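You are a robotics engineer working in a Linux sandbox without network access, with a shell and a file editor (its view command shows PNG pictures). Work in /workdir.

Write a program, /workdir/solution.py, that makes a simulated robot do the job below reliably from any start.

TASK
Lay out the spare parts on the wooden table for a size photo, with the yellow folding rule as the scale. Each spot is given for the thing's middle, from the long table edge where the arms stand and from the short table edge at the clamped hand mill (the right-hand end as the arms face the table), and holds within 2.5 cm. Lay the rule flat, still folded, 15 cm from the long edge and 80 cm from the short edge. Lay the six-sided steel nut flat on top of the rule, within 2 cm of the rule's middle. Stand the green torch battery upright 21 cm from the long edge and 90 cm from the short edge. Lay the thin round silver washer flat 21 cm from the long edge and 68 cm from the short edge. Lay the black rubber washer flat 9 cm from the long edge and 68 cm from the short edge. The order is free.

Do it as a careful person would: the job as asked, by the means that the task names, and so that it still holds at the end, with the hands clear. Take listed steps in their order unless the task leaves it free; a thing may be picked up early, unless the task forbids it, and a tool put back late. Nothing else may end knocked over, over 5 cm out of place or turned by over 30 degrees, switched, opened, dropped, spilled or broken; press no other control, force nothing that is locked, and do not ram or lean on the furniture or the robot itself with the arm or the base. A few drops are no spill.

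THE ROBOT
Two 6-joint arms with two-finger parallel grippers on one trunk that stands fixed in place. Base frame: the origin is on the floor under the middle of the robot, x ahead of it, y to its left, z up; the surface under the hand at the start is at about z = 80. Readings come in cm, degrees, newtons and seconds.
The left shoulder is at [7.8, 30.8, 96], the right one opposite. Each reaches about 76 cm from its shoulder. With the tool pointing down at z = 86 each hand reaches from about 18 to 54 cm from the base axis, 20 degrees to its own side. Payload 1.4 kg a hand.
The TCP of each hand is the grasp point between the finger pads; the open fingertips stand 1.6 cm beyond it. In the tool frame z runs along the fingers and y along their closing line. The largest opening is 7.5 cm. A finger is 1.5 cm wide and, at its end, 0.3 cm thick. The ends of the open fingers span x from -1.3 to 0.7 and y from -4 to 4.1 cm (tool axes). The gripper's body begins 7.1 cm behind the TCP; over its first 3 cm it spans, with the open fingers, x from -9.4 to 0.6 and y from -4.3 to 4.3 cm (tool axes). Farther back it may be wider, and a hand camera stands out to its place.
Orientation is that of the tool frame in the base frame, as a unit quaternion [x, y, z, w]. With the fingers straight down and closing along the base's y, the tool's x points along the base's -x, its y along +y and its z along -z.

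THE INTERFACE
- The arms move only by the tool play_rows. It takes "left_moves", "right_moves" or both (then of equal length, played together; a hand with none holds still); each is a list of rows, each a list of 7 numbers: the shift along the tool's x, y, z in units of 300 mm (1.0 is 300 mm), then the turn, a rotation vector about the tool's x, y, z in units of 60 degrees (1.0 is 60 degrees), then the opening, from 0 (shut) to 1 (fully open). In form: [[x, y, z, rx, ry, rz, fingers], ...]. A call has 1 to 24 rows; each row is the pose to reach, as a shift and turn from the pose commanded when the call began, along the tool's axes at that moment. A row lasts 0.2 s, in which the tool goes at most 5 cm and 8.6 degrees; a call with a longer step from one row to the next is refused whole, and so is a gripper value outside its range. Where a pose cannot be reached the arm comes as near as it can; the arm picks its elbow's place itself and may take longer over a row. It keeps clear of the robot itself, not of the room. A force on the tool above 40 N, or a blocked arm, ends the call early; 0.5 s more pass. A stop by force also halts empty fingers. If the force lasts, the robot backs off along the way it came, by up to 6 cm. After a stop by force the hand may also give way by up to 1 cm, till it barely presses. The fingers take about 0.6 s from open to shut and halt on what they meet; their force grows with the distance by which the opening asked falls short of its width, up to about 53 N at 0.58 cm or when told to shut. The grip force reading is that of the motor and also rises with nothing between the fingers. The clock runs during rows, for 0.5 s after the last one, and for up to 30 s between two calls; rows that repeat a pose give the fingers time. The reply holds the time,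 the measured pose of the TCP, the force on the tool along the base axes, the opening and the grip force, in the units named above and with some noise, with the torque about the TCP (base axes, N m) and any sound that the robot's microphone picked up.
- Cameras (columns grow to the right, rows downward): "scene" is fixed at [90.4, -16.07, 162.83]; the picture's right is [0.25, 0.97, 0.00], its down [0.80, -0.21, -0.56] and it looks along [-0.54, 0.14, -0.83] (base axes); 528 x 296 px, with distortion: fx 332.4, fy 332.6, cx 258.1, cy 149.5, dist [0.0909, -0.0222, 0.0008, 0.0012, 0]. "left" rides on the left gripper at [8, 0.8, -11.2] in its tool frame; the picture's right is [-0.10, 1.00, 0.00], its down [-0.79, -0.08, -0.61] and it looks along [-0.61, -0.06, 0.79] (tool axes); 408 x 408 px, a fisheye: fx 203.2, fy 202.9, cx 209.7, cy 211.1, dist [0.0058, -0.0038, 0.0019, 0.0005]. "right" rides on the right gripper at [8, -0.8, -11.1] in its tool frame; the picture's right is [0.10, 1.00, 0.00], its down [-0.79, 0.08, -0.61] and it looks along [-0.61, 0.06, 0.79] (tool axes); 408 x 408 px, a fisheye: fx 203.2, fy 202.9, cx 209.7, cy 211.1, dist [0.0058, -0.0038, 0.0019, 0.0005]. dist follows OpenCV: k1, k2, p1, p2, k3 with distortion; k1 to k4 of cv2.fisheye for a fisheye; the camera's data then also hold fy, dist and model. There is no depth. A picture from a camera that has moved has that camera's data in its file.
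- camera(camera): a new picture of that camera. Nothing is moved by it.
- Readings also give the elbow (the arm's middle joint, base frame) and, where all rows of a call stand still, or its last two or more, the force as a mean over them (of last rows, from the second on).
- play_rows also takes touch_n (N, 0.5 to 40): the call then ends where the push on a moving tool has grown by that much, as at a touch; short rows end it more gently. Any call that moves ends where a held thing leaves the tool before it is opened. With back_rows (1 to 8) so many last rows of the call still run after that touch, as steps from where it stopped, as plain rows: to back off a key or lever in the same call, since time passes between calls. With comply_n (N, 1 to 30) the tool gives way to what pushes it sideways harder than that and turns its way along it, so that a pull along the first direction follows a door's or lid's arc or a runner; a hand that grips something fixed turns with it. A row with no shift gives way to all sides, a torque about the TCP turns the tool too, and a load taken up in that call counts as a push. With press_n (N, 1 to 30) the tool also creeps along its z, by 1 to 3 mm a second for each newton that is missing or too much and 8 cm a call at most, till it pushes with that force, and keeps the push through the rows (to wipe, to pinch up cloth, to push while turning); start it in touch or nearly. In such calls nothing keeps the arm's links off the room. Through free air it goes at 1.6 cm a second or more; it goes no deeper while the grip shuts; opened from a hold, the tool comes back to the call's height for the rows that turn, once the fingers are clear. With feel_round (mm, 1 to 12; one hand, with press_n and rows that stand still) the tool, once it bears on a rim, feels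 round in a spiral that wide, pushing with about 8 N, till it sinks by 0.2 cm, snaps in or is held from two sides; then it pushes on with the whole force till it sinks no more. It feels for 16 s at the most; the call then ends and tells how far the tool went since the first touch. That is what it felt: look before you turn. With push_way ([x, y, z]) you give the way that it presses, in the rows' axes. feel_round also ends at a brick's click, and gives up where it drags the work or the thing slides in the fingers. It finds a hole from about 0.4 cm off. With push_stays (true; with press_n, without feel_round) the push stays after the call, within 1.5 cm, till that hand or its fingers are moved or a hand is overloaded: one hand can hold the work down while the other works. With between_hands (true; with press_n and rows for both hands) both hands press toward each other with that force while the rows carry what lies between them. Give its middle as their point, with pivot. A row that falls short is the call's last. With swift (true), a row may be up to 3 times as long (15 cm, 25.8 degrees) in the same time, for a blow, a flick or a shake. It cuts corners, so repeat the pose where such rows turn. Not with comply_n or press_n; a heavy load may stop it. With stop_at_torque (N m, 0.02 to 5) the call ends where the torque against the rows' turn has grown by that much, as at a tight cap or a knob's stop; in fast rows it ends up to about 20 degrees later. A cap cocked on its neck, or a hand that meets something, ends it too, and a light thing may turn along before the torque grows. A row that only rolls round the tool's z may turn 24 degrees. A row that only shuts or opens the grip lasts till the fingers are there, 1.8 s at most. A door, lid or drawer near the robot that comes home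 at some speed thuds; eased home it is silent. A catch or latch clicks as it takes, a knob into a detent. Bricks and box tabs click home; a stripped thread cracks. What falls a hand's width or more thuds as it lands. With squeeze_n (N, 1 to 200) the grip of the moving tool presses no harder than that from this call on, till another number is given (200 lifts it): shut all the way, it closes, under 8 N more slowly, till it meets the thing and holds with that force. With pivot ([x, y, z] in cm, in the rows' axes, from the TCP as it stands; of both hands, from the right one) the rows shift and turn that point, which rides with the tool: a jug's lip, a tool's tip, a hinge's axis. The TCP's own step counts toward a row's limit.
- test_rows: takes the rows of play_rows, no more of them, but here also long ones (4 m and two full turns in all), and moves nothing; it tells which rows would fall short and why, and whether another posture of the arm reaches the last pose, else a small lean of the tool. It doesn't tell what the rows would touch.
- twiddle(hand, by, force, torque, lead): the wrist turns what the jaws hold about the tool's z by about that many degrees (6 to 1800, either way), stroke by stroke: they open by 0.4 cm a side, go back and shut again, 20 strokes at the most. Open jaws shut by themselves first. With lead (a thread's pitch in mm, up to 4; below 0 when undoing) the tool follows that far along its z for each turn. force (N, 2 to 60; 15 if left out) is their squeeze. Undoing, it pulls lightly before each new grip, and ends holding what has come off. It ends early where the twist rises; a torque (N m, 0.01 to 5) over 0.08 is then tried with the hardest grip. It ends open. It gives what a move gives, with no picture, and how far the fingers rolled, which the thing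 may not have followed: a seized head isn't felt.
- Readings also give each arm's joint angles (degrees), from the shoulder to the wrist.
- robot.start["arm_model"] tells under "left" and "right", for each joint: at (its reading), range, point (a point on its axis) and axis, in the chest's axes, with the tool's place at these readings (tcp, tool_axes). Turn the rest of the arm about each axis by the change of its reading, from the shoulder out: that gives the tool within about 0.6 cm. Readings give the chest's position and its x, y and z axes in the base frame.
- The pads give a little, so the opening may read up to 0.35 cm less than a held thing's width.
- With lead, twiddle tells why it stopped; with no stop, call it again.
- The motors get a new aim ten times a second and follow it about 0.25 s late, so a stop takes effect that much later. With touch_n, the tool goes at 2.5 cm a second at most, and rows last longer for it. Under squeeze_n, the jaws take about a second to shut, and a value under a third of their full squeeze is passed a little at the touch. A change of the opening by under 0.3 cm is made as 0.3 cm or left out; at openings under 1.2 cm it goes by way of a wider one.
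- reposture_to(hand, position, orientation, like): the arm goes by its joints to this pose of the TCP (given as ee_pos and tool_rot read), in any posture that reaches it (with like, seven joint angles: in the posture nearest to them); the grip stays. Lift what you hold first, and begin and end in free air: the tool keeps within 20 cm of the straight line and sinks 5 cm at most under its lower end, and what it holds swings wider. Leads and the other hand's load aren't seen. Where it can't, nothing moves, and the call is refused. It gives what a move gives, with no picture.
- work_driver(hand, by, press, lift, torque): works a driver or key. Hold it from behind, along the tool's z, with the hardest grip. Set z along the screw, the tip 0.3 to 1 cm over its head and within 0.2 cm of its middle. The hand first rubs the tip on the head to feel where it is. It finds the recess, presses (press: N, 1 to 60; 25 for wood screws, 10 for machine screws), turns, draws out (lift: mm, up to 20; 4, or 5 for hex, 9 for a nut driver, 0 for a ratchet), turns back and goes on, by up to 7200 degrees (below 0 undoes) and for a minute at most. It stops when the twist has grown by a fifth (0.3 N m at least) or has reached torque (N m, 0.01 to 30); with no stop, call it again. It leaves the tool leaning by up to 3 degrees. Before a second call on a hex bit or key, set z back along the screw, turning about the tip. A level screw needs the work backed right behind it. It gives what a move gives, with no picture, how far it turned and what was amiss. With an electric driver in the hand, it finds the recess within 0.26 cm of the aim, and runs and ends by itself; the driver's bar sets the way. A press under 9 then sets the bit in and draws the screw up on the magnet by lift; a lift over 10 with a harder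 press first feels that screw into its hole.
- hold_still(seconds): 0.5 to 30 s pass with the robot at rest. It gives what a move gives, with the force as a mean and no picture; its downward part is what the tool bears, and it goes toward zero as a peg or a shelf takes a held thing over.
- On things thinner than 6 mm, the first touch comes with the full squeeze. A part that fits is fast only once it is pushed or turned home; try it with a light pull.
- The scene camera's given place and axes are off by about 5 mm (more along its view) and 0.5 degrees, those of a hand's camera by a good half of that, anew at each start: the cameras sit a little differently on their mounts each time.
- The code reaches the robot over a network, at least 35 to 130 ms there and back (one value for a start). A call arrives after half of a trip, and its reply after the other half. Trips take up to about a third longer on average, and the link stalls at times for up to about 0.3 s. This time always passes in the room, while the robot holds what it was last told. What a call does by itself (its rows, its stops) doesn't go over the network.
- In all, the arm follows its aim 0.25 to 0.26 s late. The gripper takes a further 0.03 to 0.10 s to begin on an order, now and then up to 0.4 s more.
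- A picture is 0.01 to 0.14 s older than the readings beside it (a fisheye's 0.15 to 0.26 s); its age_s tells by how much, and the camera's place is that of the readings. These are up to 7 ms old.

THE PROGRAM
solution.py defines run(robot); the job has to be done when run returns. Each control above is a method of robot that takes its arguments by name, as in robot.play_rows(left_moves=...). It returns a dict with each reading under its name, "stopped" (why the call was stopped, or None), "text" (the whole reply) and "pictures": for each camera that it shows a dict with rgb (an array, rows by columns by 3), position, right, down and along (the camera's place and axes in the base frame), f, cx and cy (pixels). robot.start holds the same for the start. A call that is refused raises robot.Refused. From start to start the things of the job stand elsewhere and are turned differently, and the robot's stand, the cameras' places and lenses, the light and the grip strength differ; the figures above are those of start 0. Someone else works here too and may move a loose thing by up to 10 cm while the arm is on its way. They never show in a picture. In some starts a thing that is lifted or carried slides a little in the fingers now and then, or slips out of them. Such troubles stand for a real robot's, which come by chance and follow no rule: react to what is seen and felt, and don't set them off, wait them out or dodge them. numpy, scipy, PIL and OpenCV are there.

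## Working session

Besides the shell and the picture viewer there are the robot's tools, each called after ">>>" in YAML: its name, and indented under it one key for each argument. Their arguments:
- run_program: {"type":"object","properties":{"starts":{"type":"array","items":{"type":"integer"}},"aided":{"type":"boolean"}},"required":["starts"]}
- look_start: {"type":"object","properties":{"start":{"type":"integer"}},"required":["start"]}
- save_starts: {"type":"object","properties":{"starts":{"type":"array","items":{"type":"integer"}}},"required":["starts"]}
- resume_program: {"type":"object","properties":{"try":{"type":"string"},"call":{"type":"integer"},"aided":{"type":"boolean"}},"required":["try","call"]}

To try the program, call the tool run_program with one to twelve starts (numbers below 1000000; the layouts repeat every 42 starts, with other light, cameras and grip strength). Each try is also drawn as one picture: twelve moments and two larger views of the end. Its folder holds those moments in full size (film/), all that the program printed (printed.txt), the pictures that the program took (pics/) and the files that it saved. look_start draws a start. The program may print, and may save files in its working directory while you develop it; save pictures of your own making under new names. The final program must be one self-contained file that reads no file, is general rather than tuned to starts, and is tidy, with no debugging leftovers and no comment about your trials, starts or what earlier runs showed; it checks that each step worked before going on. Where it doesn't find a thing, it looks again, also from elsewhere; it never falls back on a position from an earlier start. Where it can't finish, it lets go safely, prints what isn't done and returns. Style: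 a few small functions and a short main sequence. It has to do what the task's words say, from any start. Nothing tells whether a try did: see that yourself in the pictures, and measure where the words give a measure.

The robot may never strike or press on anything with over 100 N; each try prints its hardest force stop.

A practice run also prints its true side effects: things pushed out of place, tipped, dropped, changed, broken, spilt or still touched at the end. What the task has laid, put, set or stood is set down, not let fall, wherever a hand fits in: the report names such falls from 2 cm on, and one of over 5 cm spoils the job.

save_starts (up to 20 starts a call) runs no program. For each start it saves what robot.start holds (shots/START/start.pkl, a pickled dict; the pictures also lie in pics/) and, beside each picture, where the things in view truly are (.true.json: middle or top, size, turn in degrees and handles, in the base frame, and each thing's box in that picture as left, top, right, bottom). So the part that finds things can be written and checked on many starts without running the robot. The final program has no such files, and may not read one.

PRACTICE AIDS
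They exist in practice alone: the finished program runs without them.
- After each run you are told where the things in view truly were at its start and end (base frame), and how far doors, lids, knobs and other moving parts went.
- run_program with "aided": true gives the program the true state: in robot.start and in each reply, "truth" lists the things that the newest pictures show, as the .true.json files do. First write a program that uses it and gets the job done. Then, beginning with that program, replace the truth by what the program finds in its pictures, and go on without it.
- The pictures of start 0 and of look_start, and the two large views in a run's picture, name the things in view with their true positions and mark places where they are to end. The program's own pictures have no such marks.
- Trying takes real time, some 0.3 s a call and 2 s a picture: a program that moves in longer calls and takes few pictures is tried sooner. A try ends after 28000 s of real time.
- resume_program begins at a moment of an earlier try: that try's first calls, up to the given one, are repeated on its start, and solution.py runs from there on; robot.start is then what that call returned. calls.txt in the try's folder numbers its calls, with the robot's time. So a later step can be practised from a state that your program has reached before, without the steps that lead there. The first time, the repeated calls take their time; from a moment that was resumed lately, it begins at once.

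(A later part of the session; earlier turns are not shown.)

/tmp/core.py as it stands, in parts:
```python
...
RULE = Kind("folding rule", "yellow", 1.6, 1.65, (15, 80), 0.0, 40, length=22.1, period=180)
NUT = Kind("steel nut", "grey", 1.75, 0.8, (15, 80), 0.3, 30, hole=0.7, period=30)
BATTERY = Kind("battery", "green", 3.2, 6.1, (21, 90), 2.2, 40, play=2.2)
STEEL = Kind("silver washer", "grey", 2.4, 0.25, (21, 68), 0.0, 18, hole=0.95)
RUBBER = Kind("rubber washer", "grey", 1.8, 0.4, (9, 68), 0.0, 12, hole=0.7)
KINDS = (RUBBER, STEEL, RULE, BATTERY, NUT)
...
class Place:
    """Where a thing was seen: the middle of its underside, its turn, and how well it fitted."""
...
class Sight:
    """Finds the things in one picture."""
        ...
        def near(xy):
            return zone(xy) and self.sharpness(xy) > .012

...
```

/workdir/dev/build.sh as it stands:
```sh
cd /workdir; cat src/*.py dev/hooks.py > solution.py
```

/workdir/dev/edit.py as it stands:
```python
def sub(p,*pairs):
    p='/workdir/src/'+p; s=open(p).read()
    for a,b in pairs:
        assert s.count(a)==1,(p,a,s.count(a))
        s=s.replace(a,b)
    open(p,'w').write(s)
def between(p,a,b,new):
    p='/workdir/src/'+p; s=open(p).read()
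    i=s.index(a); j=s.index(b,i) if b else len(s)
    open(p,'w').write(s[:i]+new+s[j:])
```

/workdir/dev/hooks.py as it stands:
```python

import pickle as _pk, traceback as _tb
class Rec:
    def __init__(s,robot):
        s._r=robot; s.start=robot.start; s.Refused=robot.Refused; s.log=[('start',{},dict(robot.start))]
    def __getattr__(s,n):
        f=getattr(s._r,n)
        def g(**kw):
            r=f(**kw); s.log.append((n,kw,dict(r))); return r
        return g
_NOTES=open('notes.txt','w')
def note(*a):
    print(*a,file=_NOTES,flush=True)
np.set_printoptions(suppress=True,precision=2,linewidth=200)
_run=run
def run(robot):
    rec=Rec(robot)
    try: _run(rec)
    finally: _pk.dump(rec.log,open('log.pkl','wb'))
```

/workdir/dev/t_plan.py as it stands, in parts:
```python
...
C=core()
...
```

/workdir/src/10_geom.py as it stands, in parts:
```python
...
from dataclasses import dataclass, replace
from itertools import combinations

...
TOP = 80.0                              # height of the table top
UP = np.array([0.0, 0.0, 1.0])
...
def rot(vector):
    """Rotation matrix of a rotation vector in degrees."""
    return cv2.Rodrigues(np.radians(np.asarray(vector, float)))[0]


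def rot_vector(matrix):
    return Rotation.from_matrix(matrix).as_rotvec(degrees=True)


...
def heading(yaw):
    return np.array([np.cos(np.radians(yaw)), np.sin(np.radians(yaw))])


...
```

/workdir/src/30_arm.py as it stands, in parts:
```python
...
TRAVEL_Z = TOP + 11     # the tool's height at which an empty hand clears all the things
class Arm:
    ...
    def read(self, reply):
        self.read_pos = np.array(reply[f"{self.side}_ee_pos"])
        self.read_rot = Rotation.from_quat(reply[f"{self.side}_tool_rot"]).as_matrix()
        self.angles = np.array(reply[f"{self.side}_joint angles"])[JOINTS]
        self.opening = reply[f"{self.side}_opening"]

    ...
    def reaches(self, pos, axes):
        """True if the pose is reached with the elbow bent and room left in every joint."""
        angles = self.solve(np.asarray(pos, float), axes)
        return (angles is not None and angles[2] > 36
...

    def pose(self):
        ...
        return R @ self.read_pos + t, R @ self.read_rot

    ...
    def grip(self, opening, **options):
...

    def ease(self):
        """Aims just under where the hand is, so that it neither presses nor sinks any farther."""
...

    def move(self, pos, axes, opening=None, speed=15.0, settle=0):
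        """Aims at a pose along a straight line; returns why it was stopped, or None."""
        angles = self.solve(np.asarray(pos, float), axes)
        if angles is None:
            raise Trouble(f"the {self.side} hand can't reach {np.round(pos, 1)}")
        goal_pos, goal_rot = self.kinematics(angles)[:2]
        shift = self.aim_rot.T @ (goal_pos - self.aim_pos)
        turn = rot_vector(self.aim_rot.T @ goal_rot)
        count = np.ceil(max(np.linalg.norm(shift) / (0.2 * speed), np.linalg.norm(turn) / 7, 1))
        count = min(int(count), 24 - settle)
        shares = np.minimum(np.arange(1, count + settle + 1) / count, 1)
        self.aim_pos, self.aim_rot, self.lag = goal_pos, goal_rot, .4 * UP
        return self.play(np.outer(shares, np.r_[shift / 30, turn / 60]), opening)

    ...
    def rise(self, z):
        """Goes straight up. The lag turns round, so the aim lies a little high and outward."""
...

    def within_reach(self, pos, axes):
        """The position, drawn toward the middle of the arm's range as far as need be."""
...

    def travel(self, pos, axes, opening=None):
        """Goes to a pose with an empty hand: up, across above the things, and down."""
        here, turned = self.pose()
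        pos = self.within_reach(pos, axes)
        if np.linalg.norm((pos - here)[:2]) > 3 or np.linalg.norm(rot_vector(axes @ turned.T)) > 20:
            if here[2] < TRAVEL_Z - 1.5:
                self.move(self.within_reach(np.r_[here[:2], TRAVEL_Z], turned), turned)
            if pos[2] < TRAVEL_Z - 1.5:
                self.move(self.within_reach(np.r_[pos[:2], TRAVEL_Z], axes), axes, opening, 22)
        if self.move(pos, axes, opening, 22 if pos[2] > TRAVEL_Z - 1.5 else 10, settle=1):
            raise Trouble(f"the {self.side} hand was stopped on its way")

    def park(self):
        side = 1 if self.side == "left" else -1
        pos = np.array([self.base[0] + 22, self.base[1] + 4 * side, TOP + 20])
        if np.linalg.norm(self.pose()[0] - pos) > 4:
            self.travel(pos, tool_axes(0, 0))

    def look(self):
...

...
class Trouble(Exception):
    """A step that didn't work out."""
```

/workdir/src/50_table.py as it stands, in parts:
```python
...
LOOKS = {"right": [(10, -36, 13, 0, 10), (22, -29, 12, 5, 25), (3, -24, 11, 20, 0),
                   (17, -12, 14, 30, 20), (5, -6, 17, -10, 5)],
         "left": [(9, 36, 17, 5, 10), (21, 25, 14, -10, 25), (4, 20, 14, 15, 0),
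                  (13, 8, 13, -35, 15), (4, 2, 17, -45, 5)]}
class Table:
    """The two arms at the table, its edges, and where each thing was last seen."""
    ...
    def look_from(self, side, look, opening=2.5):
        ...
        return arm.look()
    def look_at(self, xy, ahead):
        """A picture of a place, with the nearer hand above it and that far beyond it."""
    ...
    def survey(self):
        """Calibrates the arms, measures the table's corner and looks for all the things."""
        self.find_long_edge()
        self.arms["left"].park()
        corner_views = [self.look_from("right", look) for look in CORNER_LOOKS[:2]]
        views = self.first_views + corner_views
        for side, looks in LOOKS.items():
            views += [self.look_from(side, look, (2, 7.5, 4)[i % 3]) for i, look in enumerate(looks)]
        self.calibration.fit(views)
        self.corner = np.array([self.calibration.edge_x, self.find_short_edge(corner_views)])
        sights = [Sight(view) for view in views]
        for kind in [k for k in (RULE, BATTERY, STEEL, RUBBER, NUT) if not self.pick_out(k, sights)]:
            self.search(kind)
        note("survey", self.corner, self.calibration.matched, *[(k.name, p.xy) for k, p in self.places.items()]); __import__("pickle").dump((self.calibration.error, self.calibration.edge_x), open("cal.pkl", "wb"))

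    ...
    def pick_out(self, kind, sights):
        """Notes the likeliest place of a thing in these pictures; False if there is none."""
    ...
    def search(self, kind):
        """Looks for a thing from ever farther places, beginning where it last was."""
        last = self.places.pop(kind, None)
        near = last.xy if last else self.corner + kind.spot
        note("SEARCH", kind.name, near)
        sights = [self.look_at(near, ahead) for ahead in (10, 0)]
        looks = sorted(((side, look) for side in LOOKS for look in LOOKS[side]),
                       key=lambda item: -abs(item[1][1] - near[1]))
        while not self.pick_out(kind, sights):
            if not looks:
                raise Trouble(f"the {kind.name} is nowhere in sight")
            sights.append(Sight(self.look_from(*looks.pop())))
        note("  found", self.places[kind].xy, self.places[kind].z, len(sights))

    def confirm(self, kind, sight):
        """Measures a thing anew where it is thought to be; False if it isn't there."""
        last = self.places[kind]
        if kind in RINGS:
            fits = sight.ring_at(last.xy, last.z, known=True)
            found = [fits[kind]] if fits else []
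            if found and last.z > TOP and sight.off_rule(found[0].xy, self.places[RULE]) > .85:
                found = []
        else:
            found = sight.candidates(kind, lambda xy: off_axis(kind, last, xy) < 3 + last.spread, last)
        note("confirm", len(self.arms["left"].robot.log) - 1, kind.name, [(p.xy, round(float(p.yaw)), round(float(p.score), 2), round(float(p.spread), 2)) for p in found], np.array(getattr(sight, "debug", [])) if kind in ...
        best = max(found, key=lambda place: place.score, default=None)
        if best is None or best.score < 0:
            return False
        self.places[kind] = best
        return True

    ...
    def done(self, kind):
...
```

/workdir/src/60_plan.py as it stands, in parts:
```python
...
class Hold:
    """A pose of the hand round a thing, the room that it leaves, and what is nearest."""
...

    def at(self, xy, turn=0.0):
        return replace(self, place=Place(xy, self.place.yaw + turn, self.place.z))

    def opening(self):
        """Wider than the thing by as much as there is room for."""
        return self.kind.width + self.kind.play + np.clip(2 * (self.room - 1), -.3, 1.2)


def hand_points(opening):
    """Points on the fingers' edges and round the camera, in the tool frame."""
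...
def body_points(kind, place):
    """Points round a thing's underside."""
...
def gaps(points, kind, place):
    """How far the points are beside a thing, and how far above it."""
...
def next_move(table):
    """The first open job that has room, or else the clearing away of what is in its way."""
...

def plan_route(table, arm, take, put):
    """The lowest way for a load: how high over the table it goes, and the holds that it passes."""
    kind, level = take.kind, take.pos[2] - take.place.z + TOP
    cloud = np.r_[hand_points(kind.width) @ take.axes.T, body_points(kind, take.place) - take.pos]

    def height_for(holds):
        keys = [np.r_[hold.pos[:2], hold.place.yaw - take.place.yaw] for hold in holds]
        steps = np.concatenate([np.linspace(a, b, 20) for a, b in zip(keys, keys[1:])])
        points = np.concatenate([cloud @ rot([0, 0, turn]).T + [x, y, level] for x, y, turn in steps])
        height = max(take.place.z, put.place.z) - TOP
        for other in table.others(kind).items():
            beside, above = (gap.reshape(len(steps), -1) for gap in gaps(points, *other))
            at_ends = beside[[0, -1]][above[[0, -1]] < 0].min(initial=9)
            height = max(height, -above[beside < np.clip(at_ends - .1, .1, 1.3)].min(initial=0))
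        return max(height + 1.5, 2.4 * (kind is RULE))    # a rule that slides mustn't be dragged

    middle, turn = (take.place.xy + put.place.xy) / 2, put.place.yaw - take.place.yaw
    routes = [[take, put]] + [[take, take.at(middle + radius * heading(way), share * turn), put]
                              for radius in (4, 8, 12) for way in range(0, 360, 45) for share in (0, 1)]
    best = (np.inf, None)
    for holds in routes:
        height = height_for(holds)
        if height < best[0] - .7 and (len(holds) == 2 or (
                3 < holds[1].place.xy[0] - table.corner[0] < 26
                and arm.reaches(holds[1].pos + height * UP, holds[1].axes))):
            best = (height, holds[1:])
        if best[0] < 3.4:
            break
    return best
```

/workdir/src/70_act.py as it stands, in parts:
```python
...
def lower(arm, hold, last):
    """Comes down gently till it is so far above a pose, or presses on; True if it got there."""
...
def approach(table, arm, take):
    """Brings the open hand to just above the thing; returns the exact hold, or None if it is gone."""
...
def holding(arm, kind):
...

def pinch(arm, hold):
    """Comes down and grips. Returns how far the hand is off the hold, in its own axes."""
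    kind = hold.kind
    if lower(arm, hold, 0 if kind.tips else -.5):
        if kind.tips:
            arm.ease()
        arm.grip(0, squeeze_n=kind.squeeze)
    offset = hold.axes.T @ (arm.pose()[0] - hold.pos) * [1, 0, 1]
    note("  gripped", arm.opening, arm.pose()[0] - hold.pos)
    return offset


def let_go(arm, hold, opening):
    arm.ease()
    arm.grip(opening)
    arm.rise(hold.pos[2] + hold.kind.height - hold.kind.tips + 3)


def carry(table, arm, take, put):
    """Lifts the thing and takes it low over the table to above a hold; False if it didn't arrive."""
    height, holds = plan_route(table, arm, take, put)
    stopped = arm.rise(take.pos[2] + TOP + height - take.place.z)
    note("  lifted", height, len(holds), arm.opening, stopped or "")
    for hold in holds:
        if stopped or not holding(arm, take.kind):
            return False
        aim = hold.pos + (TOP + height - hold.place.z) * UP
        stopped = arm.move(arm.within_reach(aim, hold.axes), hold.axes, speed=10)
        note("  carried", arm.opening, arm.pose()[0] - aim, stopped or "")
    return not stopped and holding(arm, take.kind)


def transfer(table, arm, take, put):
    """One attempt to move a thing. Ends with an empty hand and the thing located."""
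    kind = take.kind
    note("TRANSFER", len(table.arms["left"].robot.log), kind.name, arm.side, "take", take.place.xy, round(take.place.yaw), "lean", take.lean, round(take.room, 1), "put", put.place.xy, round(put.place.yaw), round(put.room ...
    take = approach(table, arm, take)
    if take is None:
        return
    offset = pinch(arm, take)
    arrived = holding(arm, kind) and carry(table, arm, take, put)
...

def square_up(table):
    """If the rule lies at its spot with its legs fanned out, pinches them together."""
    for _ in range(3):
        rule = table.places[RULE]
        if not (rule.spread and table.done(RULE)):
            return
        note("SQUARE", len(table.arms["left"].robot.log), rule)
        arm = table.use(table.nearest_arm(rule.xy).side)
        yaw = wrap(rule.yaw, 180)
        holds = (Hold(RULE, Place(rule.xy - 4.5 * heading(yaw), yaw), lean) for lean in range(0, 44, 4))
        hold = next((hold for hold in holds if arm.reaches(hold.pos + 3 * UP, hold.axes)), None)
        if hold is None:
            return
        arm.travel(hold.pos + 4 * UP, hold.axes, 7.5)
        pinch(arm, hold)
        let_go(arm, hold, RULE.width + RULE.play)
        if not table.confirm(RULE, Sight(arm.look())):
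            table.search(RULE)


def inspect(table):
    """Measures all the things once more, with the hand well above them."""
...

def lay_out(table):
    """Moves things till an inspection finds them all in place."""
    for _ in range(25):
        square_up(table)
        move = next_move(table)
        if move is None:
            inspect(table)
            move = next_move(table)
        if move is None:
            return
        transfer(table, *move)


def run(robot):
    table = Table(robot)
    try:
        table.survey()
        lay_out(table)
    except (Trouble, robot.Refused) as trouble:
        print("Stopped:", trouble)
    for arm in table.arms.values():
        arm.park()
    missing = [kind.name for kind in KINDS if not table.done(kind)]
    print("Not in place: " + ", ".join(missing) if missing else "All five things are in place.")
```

View /workdir/v/a.png

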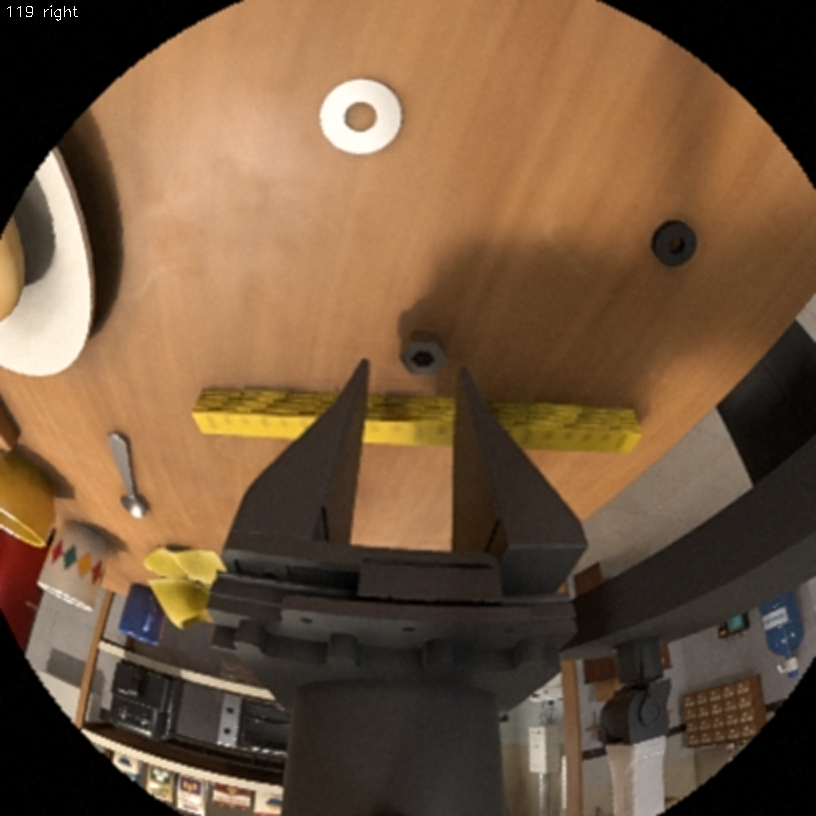

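```bash
cd /workdir/dev; cp -r ../src /workdir/v/src_before13; cat > /tmp/e1.py <<'E'
from edit import *
# move(): report instead of raising
sub('30_arm.py',
('''            raise Trouble(f"the {self.side} hand can't reach {np.round(pos, 1)}")
''','''            return "out of reach"
'''),
('''        if self.move(pos, axes, opening, 22 if pos[2] > TRAVEL_Z - 1.5 else 10, settle=1):
            raise Trouble(f"the {self.side} hand was stopped on its way")
''','''        for step, speed in [(step, 22 if step[2] > TRAVEL_Z - 1.5 else 10) for step in steps]:
            pass
'''))
between('30_arm.py','    def travel(','    def park(','''    def travel(self, pos, axes, opening=None):
        """Goes to a pose with an empty hand: up, across above the things, and down."""
        here, turned = self.pose()
        pos, steps = self.within_reach(pos, axes), []
        if np.linalg.norm((pos - here)[:2]) > 3 or np.linalg.norm(rot_vector(axes @ turned.T)) > 20:
            if here[2] < TRAVEL_Z - 1.5:
                steps.append((self.within_reach(np.r_[here[:2], TRAVEL_Z], turned), turned))
            if pos[2] < TRAVEL_Z - 1.5:
                steps.append((self.within_reach(np.r_[pos[:2], TRAVEL_Z], axes), axes, opening, 22))
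        for step in steps + [(pos, axes, opening, 22 if pos[2] > TRAVEL_Z - 1.5 else 10, 1)]:
            stopped = self.move(*step)
            if stopped:
                raise Trouble(f"the {self.side} hand didn't get to {step[0].round()}: {stopped}")

''')
between('60_plan.py','def plan_route(',None,'''def plan_route(table, arm, take, put):
    """The lowest way for a load: the holds that it passes, each with its height over the table."""
    kind, others = take.kind, table.others(take.kind)
    cloud = np.r_[take.pos + hand_points(kind.width) @ take.axes.T, body_points(kind, take.place)]
    cloud -= np.r_[take.place.xy, take.place.z]

    def points_at(place):
        return cloud @ rot([0, 0, place.yaw - take.place.yaw]).T + np.r_[place.xy, place.z]

    def between(a, b, count):
        keys = np.linspace([*a.xy, a.yaw], [*b.xy, b.yaw], count)
        return [Place(key[:2], key[2]) for key in keys]

    def height_for(a, b):
        points = np.concatenate([points_at(place) for place in between(a, b, 20)])
        at_ends, height = np.r_[points_at(take.place), points_at(put.place)], 0.0
        for other in others.items():
            beside, above = gaps(at_ends, *other)
            margin = np.clip(beside[above < -.05].min(initial=9) - .1, .1, 1.3)
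            beside, above = gaps(points, *other)
            height = max(height, -above[beside < margin].min(initial=0))
        return max(height + 1.5, 2.4 * (kind is RULE))    # a rule that slides mustn't be dragged

    middle = (take.place.xy + put.place.xy) / 2
    route, least = [take.place, put.place], height_for(take.place, put.place)
    for radius, way, end in product((4, 8, 12), range(0, 360, 45), (take, put)):
        if least < 3.4:
            break
        via = Place(middle + radius * heading(way), end.place.yaw)
        height, hold = max(height_for(take.place, via), height_for(via, put.place)), take.to(via)
        if (height < least - .7 and 3 < via.xy[0] - table.corner[0] < 26
                and arm.reaches(hold.pos + height * UP, hold.axes)):
            route, least = [take.place, via, put.place], height
    stops = [Place(take.place.xy, take.place.yaw)]
    for a, b in zip(route, route[1:]):
        stops += between(a, b, int(np.linalg.norm(b.xy - a.xy) / 8) + 2)[1:]
    needs = [height_for(a, b) for a, b in zip(stops, stops[1:])]
    return [(take.to(stop), max(needs[max(i - 1, 0):i + 1])) for i, stop in enumerate(stops)]
''')
sub('60_plan.py',('''    def at(self, xy, turn=0.0):
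        return replace(self, place=Place(xy, self.place.yaw + turn, self.place.z))
''','''    def to(self, place):
        return replace(self, place=place)

    def at(self, xy, turn=0.0):
        return self.to(Place(xy, self.place.yaw + turn, self.place.z))
'''))
sub('10_geom.py',('from itertools import combinations','from itertools import combinations, product'))
between('70_act.py','def pinch(','def square_up(','''def pinch(arm, hold):
    """Comes down and grips. Returns how far the hand is off the hold, in its own axes."""
    kind = hold.kind
    if lower(arm, hold, -.5 if not kind.tips else .2 if hold.place.z > TOP else 0):
        if kind.tips:
            arm.ease()
        arm.grip(0, squeeze_n=kind.squeeze)
    offset = np.maximum(arm.pose()[0] - hold.pos, [-np.inf, -np.inf, 0])
    note("  gripped", arm.opening, arm.pose()[0] - hold.pos)
    return hold.axes.T @ offset * [1, 0, 1]


def let_go(arm, hold, opening):
    arm.ease()
    arm.grip(opening)
    arm.rise(hold.pos[2] + hold.kind.height - hold.kind.tips + 3)


def carry(table, arm, take, put):
    """Lifts the thing and takes it low over the table to above a hold; False if it didn't arrive."""
    (first, height), *route = plan_route(table, arm, take, put)
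    stopped = arm.rise(first.pos[2] + height)
    note("  lifted", height, len(route), arm.opening, stopped or "")
    for hold, height in route:
        if stopped or not holding(arm, take.kind):
            return False
        aim = arm.within_reach(hold.pos + height * UP, hold.axes)
        stopped = arm.move(aim, hold.axes, speed=10)
        note("  carried", round(height, 1), arm.opening, arm.pose()[0] - aim, stopped or "")
    return not stopped and holding(arm, take.kind)


def transfer(table, arm, take, put):
    """One attempt to move a thing. Ends with an empty hand and the thing located."""
    kind = take.kind
    note("TRANSFER", len(table.arms["left"].robot.log), kind.name, arm.side, "take", take.place.xy, round(take.place.yaw), "lean", take.lean, round(take.room, 1), "put", put.place.xy, round(put.place.yaw), round(put.room, 1))
    take = approach(table, arm, take)
    if take is None:
        return
    offset = pinch(arm, take)
    arrived = holding(arm, kind) and carry(table, arm, take, put)
    if arrived and put.place.z > TOP:
        arrived = table.confirm(RULE, Sight(arm.look()), least=.5)
        put = put.at(table.places[RULE].xy)
    if not arrived and holding(arm, kind):
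        put = take
        carry(table, arm, take.under(arm), put)
    if holding(arm, kind):
        table.places[kind] = put.place
        put.pos += put.axes @ offset
        lower(arm, put, .2 if put.place.z > TOP else 0)
    else:
        table.places[kind].xy = arm.pose()[0][:2]
    let_go(arm, put, kind.width + kind.play if holding(arm, kind) else take.opening())
    sight = Sight(arm.look())
    for other in (RULE, NUT) if kind is NUT and put.place.z > TOP else (kind,):
        if not table.confirm(other, sight):
            table.search(other)


''')
sub('60_plan.py',('''    def opening(self):''','''    def under(self, arm):
        """This hold, shifted and turned to where the hand now is."""
        pos, axes = arm.pose()
        hold = self.at(self.place.xy, rot_vector(axes @ self.axes.T)[2])
        return hold.at(hold.place.xy + (pos - hold.pos)[:2])

    def opening(self):'''))
sub('70_act.py',
('''        holds = (Hold(RULE, Place(rule.xy - 4.5 * heading(yaw), yaw), lean) for lean in range(0, 44, 4))
''','''        xy = rule.xy - 4.5 * heading(yaw) * (table.places[NUT].z > TOP)
        holds = (Hold(RULE, Place(xy, yaw), lean) for lean in range(0, 44, 4))
'''))
between('70_act.py','def lay_out(',None,'''def lay_out(table):
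    """Moves things till an inspection finds them all in place."""
    if table.corner is None:
        table.survey()
    for kind in KINDS:
        if kind not in table.places:
            table.search(kind)
    for _ in range(25):
        square_up(table)
        move = next_move(table)
        if move is None:
            inspect(table)
            square_up(table)
            move = next_move(table)
        if move is None:
            return
        transfer(table, *move)


def attempt(robot, step, *arguments):
    """Runs a step up to three times, till it goes through."""
    for _ in range(3):
        try:
            return step(*arguments)
        except (Trouble, robot.Refused) as trouble:
            print("Trouble:", trouble)


def run(robot):
    table = Table(robot)
    attempt(robot, lay_out, table)
    for arm in table.arms.values():
        attempt(robot, arm.park)
    faults = [f"the {kind.name} isn't in place" for kind in KINDS if not table.done(kind)]
    if RULE in table.places and table.places[RULE].spread:
        faults.append("the rule isn't fully folded")
    print("Not done: " + "; ".join(faults) if faults else "All five things are in place.")
''')
sub('50_table.py',
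('''        for kind in [k for k in (RULE, BATTERY, STEEL, RUBBER, NUT) if not self.pick_out(k, sights)]:
            self.search(kind)
''','''        for kind in (RULE, BATTERY, STEEL, RUBBER, NUT):
            self.pick_out(kind, sights)
'''),
('''        looks = sorted(((side, look) for side in LOOKS for look in LOOKS[side]),
                       key=lambda item: -abs(item[1][1] - near[1]))
        while not self.pick_out(kind, sights):
            if not looks:
                raise Trouble(f"the {kind.name} is nowhere in sight")
            sights.append(Sight(self.look_from(*looks.pop())))
''','''        grid = sorted((self.corner + xy for xy in product((6, 20), range(44, 125, 11))),
                      key=lambda xy: np.linalg.norm(xy - near))
        while not self.pick_out(kind, sights):
            if not grid:
                raise Trouble(f"the {kind.name} is nowhere in sight")
            sights.append(self.look_at(grid.pop(0), 5))
'''),
('''    def confirm(self, kind, sight):''','''    def confirm(self, kind, sight, least=0.0):'''),
('''best.score < 0:''','''best.score < least:'''))
E
python /tmp/e1.py; sed -n '/def travel/,/def park/p' ../src/30_arm.py; cat t_plan.py
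```

```text
    def travel(self, pos, axes, opening=None):
        """Goes to a pose with an empty hand: up, across above the things, and down."""
        here, turned = self.pose()
        pos = self.within_reach(pos, axes)
        if np.linalg.norm((pos - here)[:2]) > 3 or np.linalg.norm(rot_vector(axes @ turned.T)) > 20:
            if here[2] < TRAVEL_Z - 1.5:
                self.move(self.within_reach(np.r_[here[:2], TRAVEL_Z], turned), turned)
            if pos[2] < TRAVEL_Z - 1.5:
                self.move(self.within_reach(np.r_[pos[:2], TRAVEL_Z], axes), axes, opening, 22)
        if self.move(pos, axes, opening, 22 if pos[2] > TRAVEL_Z - 1.5 else 10, settle=1):
            raise Trouble(f"the {self.side} hand was stopped on its way")

    def park(self):
from lib import *; import cam, time
C=core()
for s in map(int,sys.argv[1:]):
    T=cam.truth(s); tb=C.Table(Fake(cam.start(s))); tb.corner=np.array(T['work table']['centre'][:2])-[42.5,80]; tb.calibration.edge_x=tb.corner[0]
    for k,n in NAMES.items(): tb.places[getattr(C,k)]=C.Place(np.array(T[n]['centre'][:2]),T[n]['yaw']+(30 if k=='NUT' else 0))
    out=[]; t=time.time()
    for _ in range(9):
        m=C.next_move(tb)
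        if not m: break
        arm,a,b=m; k=a.kind; h,r=C.plan_route(tb,arm,a,b)
        out.append(f"{k.name.split()[-1][:3] if k not in (C.STEEL,C.RUBBER) else k.name[:3]}{'' if np.allclose(b.place.xy,tb.goal(k).xy) else '*'}:{arm.side[0]}{a.lean} y{a.place.yaw:.0f}/{b.place.yaw:.0f} r{min(a.room,b.room):.1f} h{h:.1f}{'v'*(len(r)-1)}")
        tb.places[k]=b.place
    print(s,'|'.join(out),f'{time.time()-t:.0f}s',flush=True)Traceback (most recent call last):
  File "/tmp/e1.py", line 1, in <module>
    from edit import *
ModuleNotFoundError: No module named 'edit'
```

```bash
cd /workdir/dev; PYTHONPATH=. python /tmp/e1.py; sed -n '/def travel/,/def park/p' ../src/30_arm.py
python - <<'E'
s=open('t_plan.py').read()
s=s.replace("h,r=C.plan_route(tb,arm,a,b)","r=C.plan_route(tb,arm,a,b)").replace("h{h:.1f}{'v'*(len(r)-1)}","h{'/'.join(f'{h:.1f}' for _,h in r)}")
open('t_plan.py','w').write(s)
E
nproc; for g in "0 1 2 3" "4 5 6 7" "8 9 10 11" "12 13 14 15"; do python t_plan.py $g & done; wait
```

```text
    def travel(self, pos, axes, opening=None):
        """Goes to a pose with an empty hand: up, across above the things, and down."""
        here, turned = self.pose()
        pos, steps = self.within_reach(pos, axes), []
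        if np.linalg.norm((pos - here)[:2]) > 3 or np.linalg.norm(rot_vector(axes @ turned.T)) > 20:
            if here[2] < TRAVEL_Z - 1.5:
                steps.append((self.within_reach(np.r_[here[:2], TRAVEL_Z], turned), turned))
            if pos[2] < TRAVEL_Z - 1.5:
                steps.append((self.within_reach(np.r_[pos[:2], TRAVEL_Z], axes), axes, opening, 22))
        for step in steps + [(pos, axes, opening, 22 if pos[2] > TRAVEL_Z - 1.5 else 10, 1)]:
            stopped = self.move(*step)
            if stopped:
                raise Trouble(f"the {self.side} hand didn't get to {step[0].round()}: {stopped}")

    def park(self):
2
8 rub:r0 y16/24 r3.4 h1.5/1.5|sil:r4 y-7/18 r3.4 h1.5/2.4/2.4/2.4|rul:l12 y-30/0 r7.4 h2.4/2.4/2.4/2.4|bat:l14 y2/-27 r4.6 h1.5/1.5/1.5/1.5/1.5|nut:r4 y27/5 r2.6 h1.5/1.5/3.1/3.1 1s
0 rub:r0 y17/24 r6.8 h1.5/1.5|sil:r4 y-6/18 r8.4 h1.5/1.5/1.5/1.5/1.5|rul:l12 y-30/0 r6.1 h2.4/2.4/2.4/2.4|bat:l14 y-8/-27 r4.6 h1.5/1.5/1.5/1.5|nut:r28 y-3/5 r5.0 h1.5/1.8/1.8/3.1/3.1 1s
4 rub:r0 y11/31 r3.7 h1.5/1.5/1.5|sil:r8 y0/24 r6.1 h1.5/2.3/2.3/1.5|rul:l4 y-30/0 r5.2 h2.4/2.4/2.4/2.4|bat:l18 y-8/-22 r4.9 h1.5/1.5/1.5|nut:r12 y10/9 r3.9 h1.5/1.5/3.1/3.1 3s
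1 rub:r0 y-10/17 r6.2 h1.5/1.5/1.5/1.5|sil:r12 y-6/28 r0.9 h1.5/1.5/1.5/1.5|rul:l20 y-30/-8 r4.8 h2.4/2.4/2.4/2.4|bat:l18 y-1/-32 r5.3 h1.5/1.5/1.5/1.5/1.5|nut:r4 y79/-1 r1.8 h1.7/3.1/3.1 3s
12 rub:r16 y12/19 r2.8 h1.5/1.5/1.5|sil:r28 y0/15 r4.0 h1.5/1.5/1.5/1.5|rul:l28 y-30/-22 r6.6 h2.4/2.4/2.4/2.4|bat:l34 y1/-23 r5.8 h1.5/1.5/1.5/1.5/1.5|nut:r32 y8/-16 r3.2 h1.8/1.8/3.1/3.1 4s
5 rub:r0 y31/31 r8.5 h1.5/1.5|sil:r8 y7/24 r2.7 h1.5/1.5/1.5/1.5|rul:l4 y-30/0 r6.9 h2.4/2.4/2.4/2.4|bat:l10 y3/-22 r4.5 h1.5/1.5/1.5/1.5|nut:r24 y18/9 r3.8 h1.5/1.5/3.1/3.1 2s
6 rub:r0 y18/24 r2.1 h1.5/1.5/1.5|sil:r4 y26/18 r2.1 h1.5/1.5/1.5|rul:l12 y-30/0 r7.4 h2.4/2.4/2.4/2.4|bat:l14 y7/-27 r4.6 h1.5/1.5/1.5/1.5/1.5|nut:r12 y3/5 r2.7 h1.8/1.8/3.1/3.1 1s
9 rub:r0 y-64/28 r4.6 h1.5/1.5/1.5|sil:r20 y1/22 r6.1 h1.5/1.5/1.5/1.5/1.5|rul:l16 y-30/0 r7.5 h2.4/2.4/2.4/2.4|bat:l18 y8/-20 r4.9 h1.5/1.5/1.5/1.5/1.5|nut:r20 y24/21 r4.3 h1.9/1.9/3.1/3.1 5s
13 rub:r0 y-1/24 r4.4 h1.5/1.5/1.5|sil:r8 y-21/18 r4.4 h1.5/1.5/1.5|rul:l12 y-30/0 r3.5 h2.4/2.4/2.4/2.4|bat:l14 y-13/-27 r4.6 h1.5/1.5/1.5/1.5|nut:r4 y23/5 r3.1 h1.5/1.5/3.1/3.1 3s
10 rub:r0 y27/24 r9.0 h1.5/1.5|sil:r4 y16/18 r1.8 h2.3/2.3/1.5|rul:l12 y-30/0 r4.7 h2.4/2.4/2.4/2.4|bat:l14 y-8/-27 r4.6 h1.5/1.5/1.5/1.5|nut:r4 y-2/5 r3.9 h1.5/1.8/1.8/3.1/3.1 2s
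7 sil:r8 y32/24 r2.8 h1.5/1.5/1.5|rub:r0 y40/31 r5.1 h1.5/1.5|rul:l4 y-30/0 r3.3 h2.4/2.4/2.4/2.4|bat:l10 y-4/-22 r4.5 h1.5/1.5/1.5/1.5|nut:r12 y14/9 r3.9 h1.5/1.8/1.8/3.1/3.1 3s
2 sil:r16 y24/17 r1.0 h1.5/1.5/1.5|rub:r8 y-7/22 r2.2 h1.5/1.5/1.5|rul:l20 y-30/-15 r5.5 h2.4/2.4/2.4/2.4|bat:l22 y-6/-25 r6.1 h1.5/1.5/1.5/1.5|nut:r24 y20/-13 r1.9 h1.8/3.0/3.1/3.1 7s
11 rub:r0 y25/19 r3.4 h1.5/1.5|sil:r28 y11/15 r2.7 h1.5/1.5/1.5|rul:l28 y-30/-22 r3.9 h2.4/2.4/2.4/2.4|bat:l34 y-4/-23 r5.8 h1.5/1.5/1.5/1.5/1.5|nut:r24 y3/14 r4.7 h1.5/1.5/1.5/3.1/3.1 4s
14 rub:r20 y7/19 r1.8 h1.5/1.5/1.5|sil:r28 y-6/15 r5.5 h1.5/1.5/1.5/1.5/1.5|rul:l28 y-30/-22 r3.9 h2.4/2.4/2.4/2.4|bat:l34 y3/-23 r5.8 h1.5/1.5/1.5/1.5/1.5|nut:r24 y40/14 r2.2 h1.5/3.1/3.1 6s
15 rub:r0 y4/17 r4.1 h1.5/1.5/1.5|sil:r0 y-8/13 r7.8 h1.5/1.5/1.5/1.5|rul:l20 y-30/-8 r7.5 h2.4/2.4/2.4/2.4|bat:l18 y-4/-32 r5.3 h1.5/1.5/1.5/1.5/1.5|nut:r28 y3/-1 r5.1 h1.5/1.5/1.8/3.1/3.1 1s
3 rub:r0 y17/28 r6.7 h1.5/1.5/1.5|sil:r20 y1/22 r2.6 h1.9/1.9/1.5/1.5|rul:l16 y-30/0 r7.5 h2.4/2.4/2.4/2.4|bat:l18 y13/-20 r4.9 h1.5/1.5/1.5/1.5/1.5|nut:r20 y15/21 r4.3 h1.5/1.5/1.5/3.1/3.1 4s
```

```bash
cd /workdir; sh dev/build.sh; python -c "import ast;ast.parse(open('solution.py').read())"
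```

```text
(no output)
```

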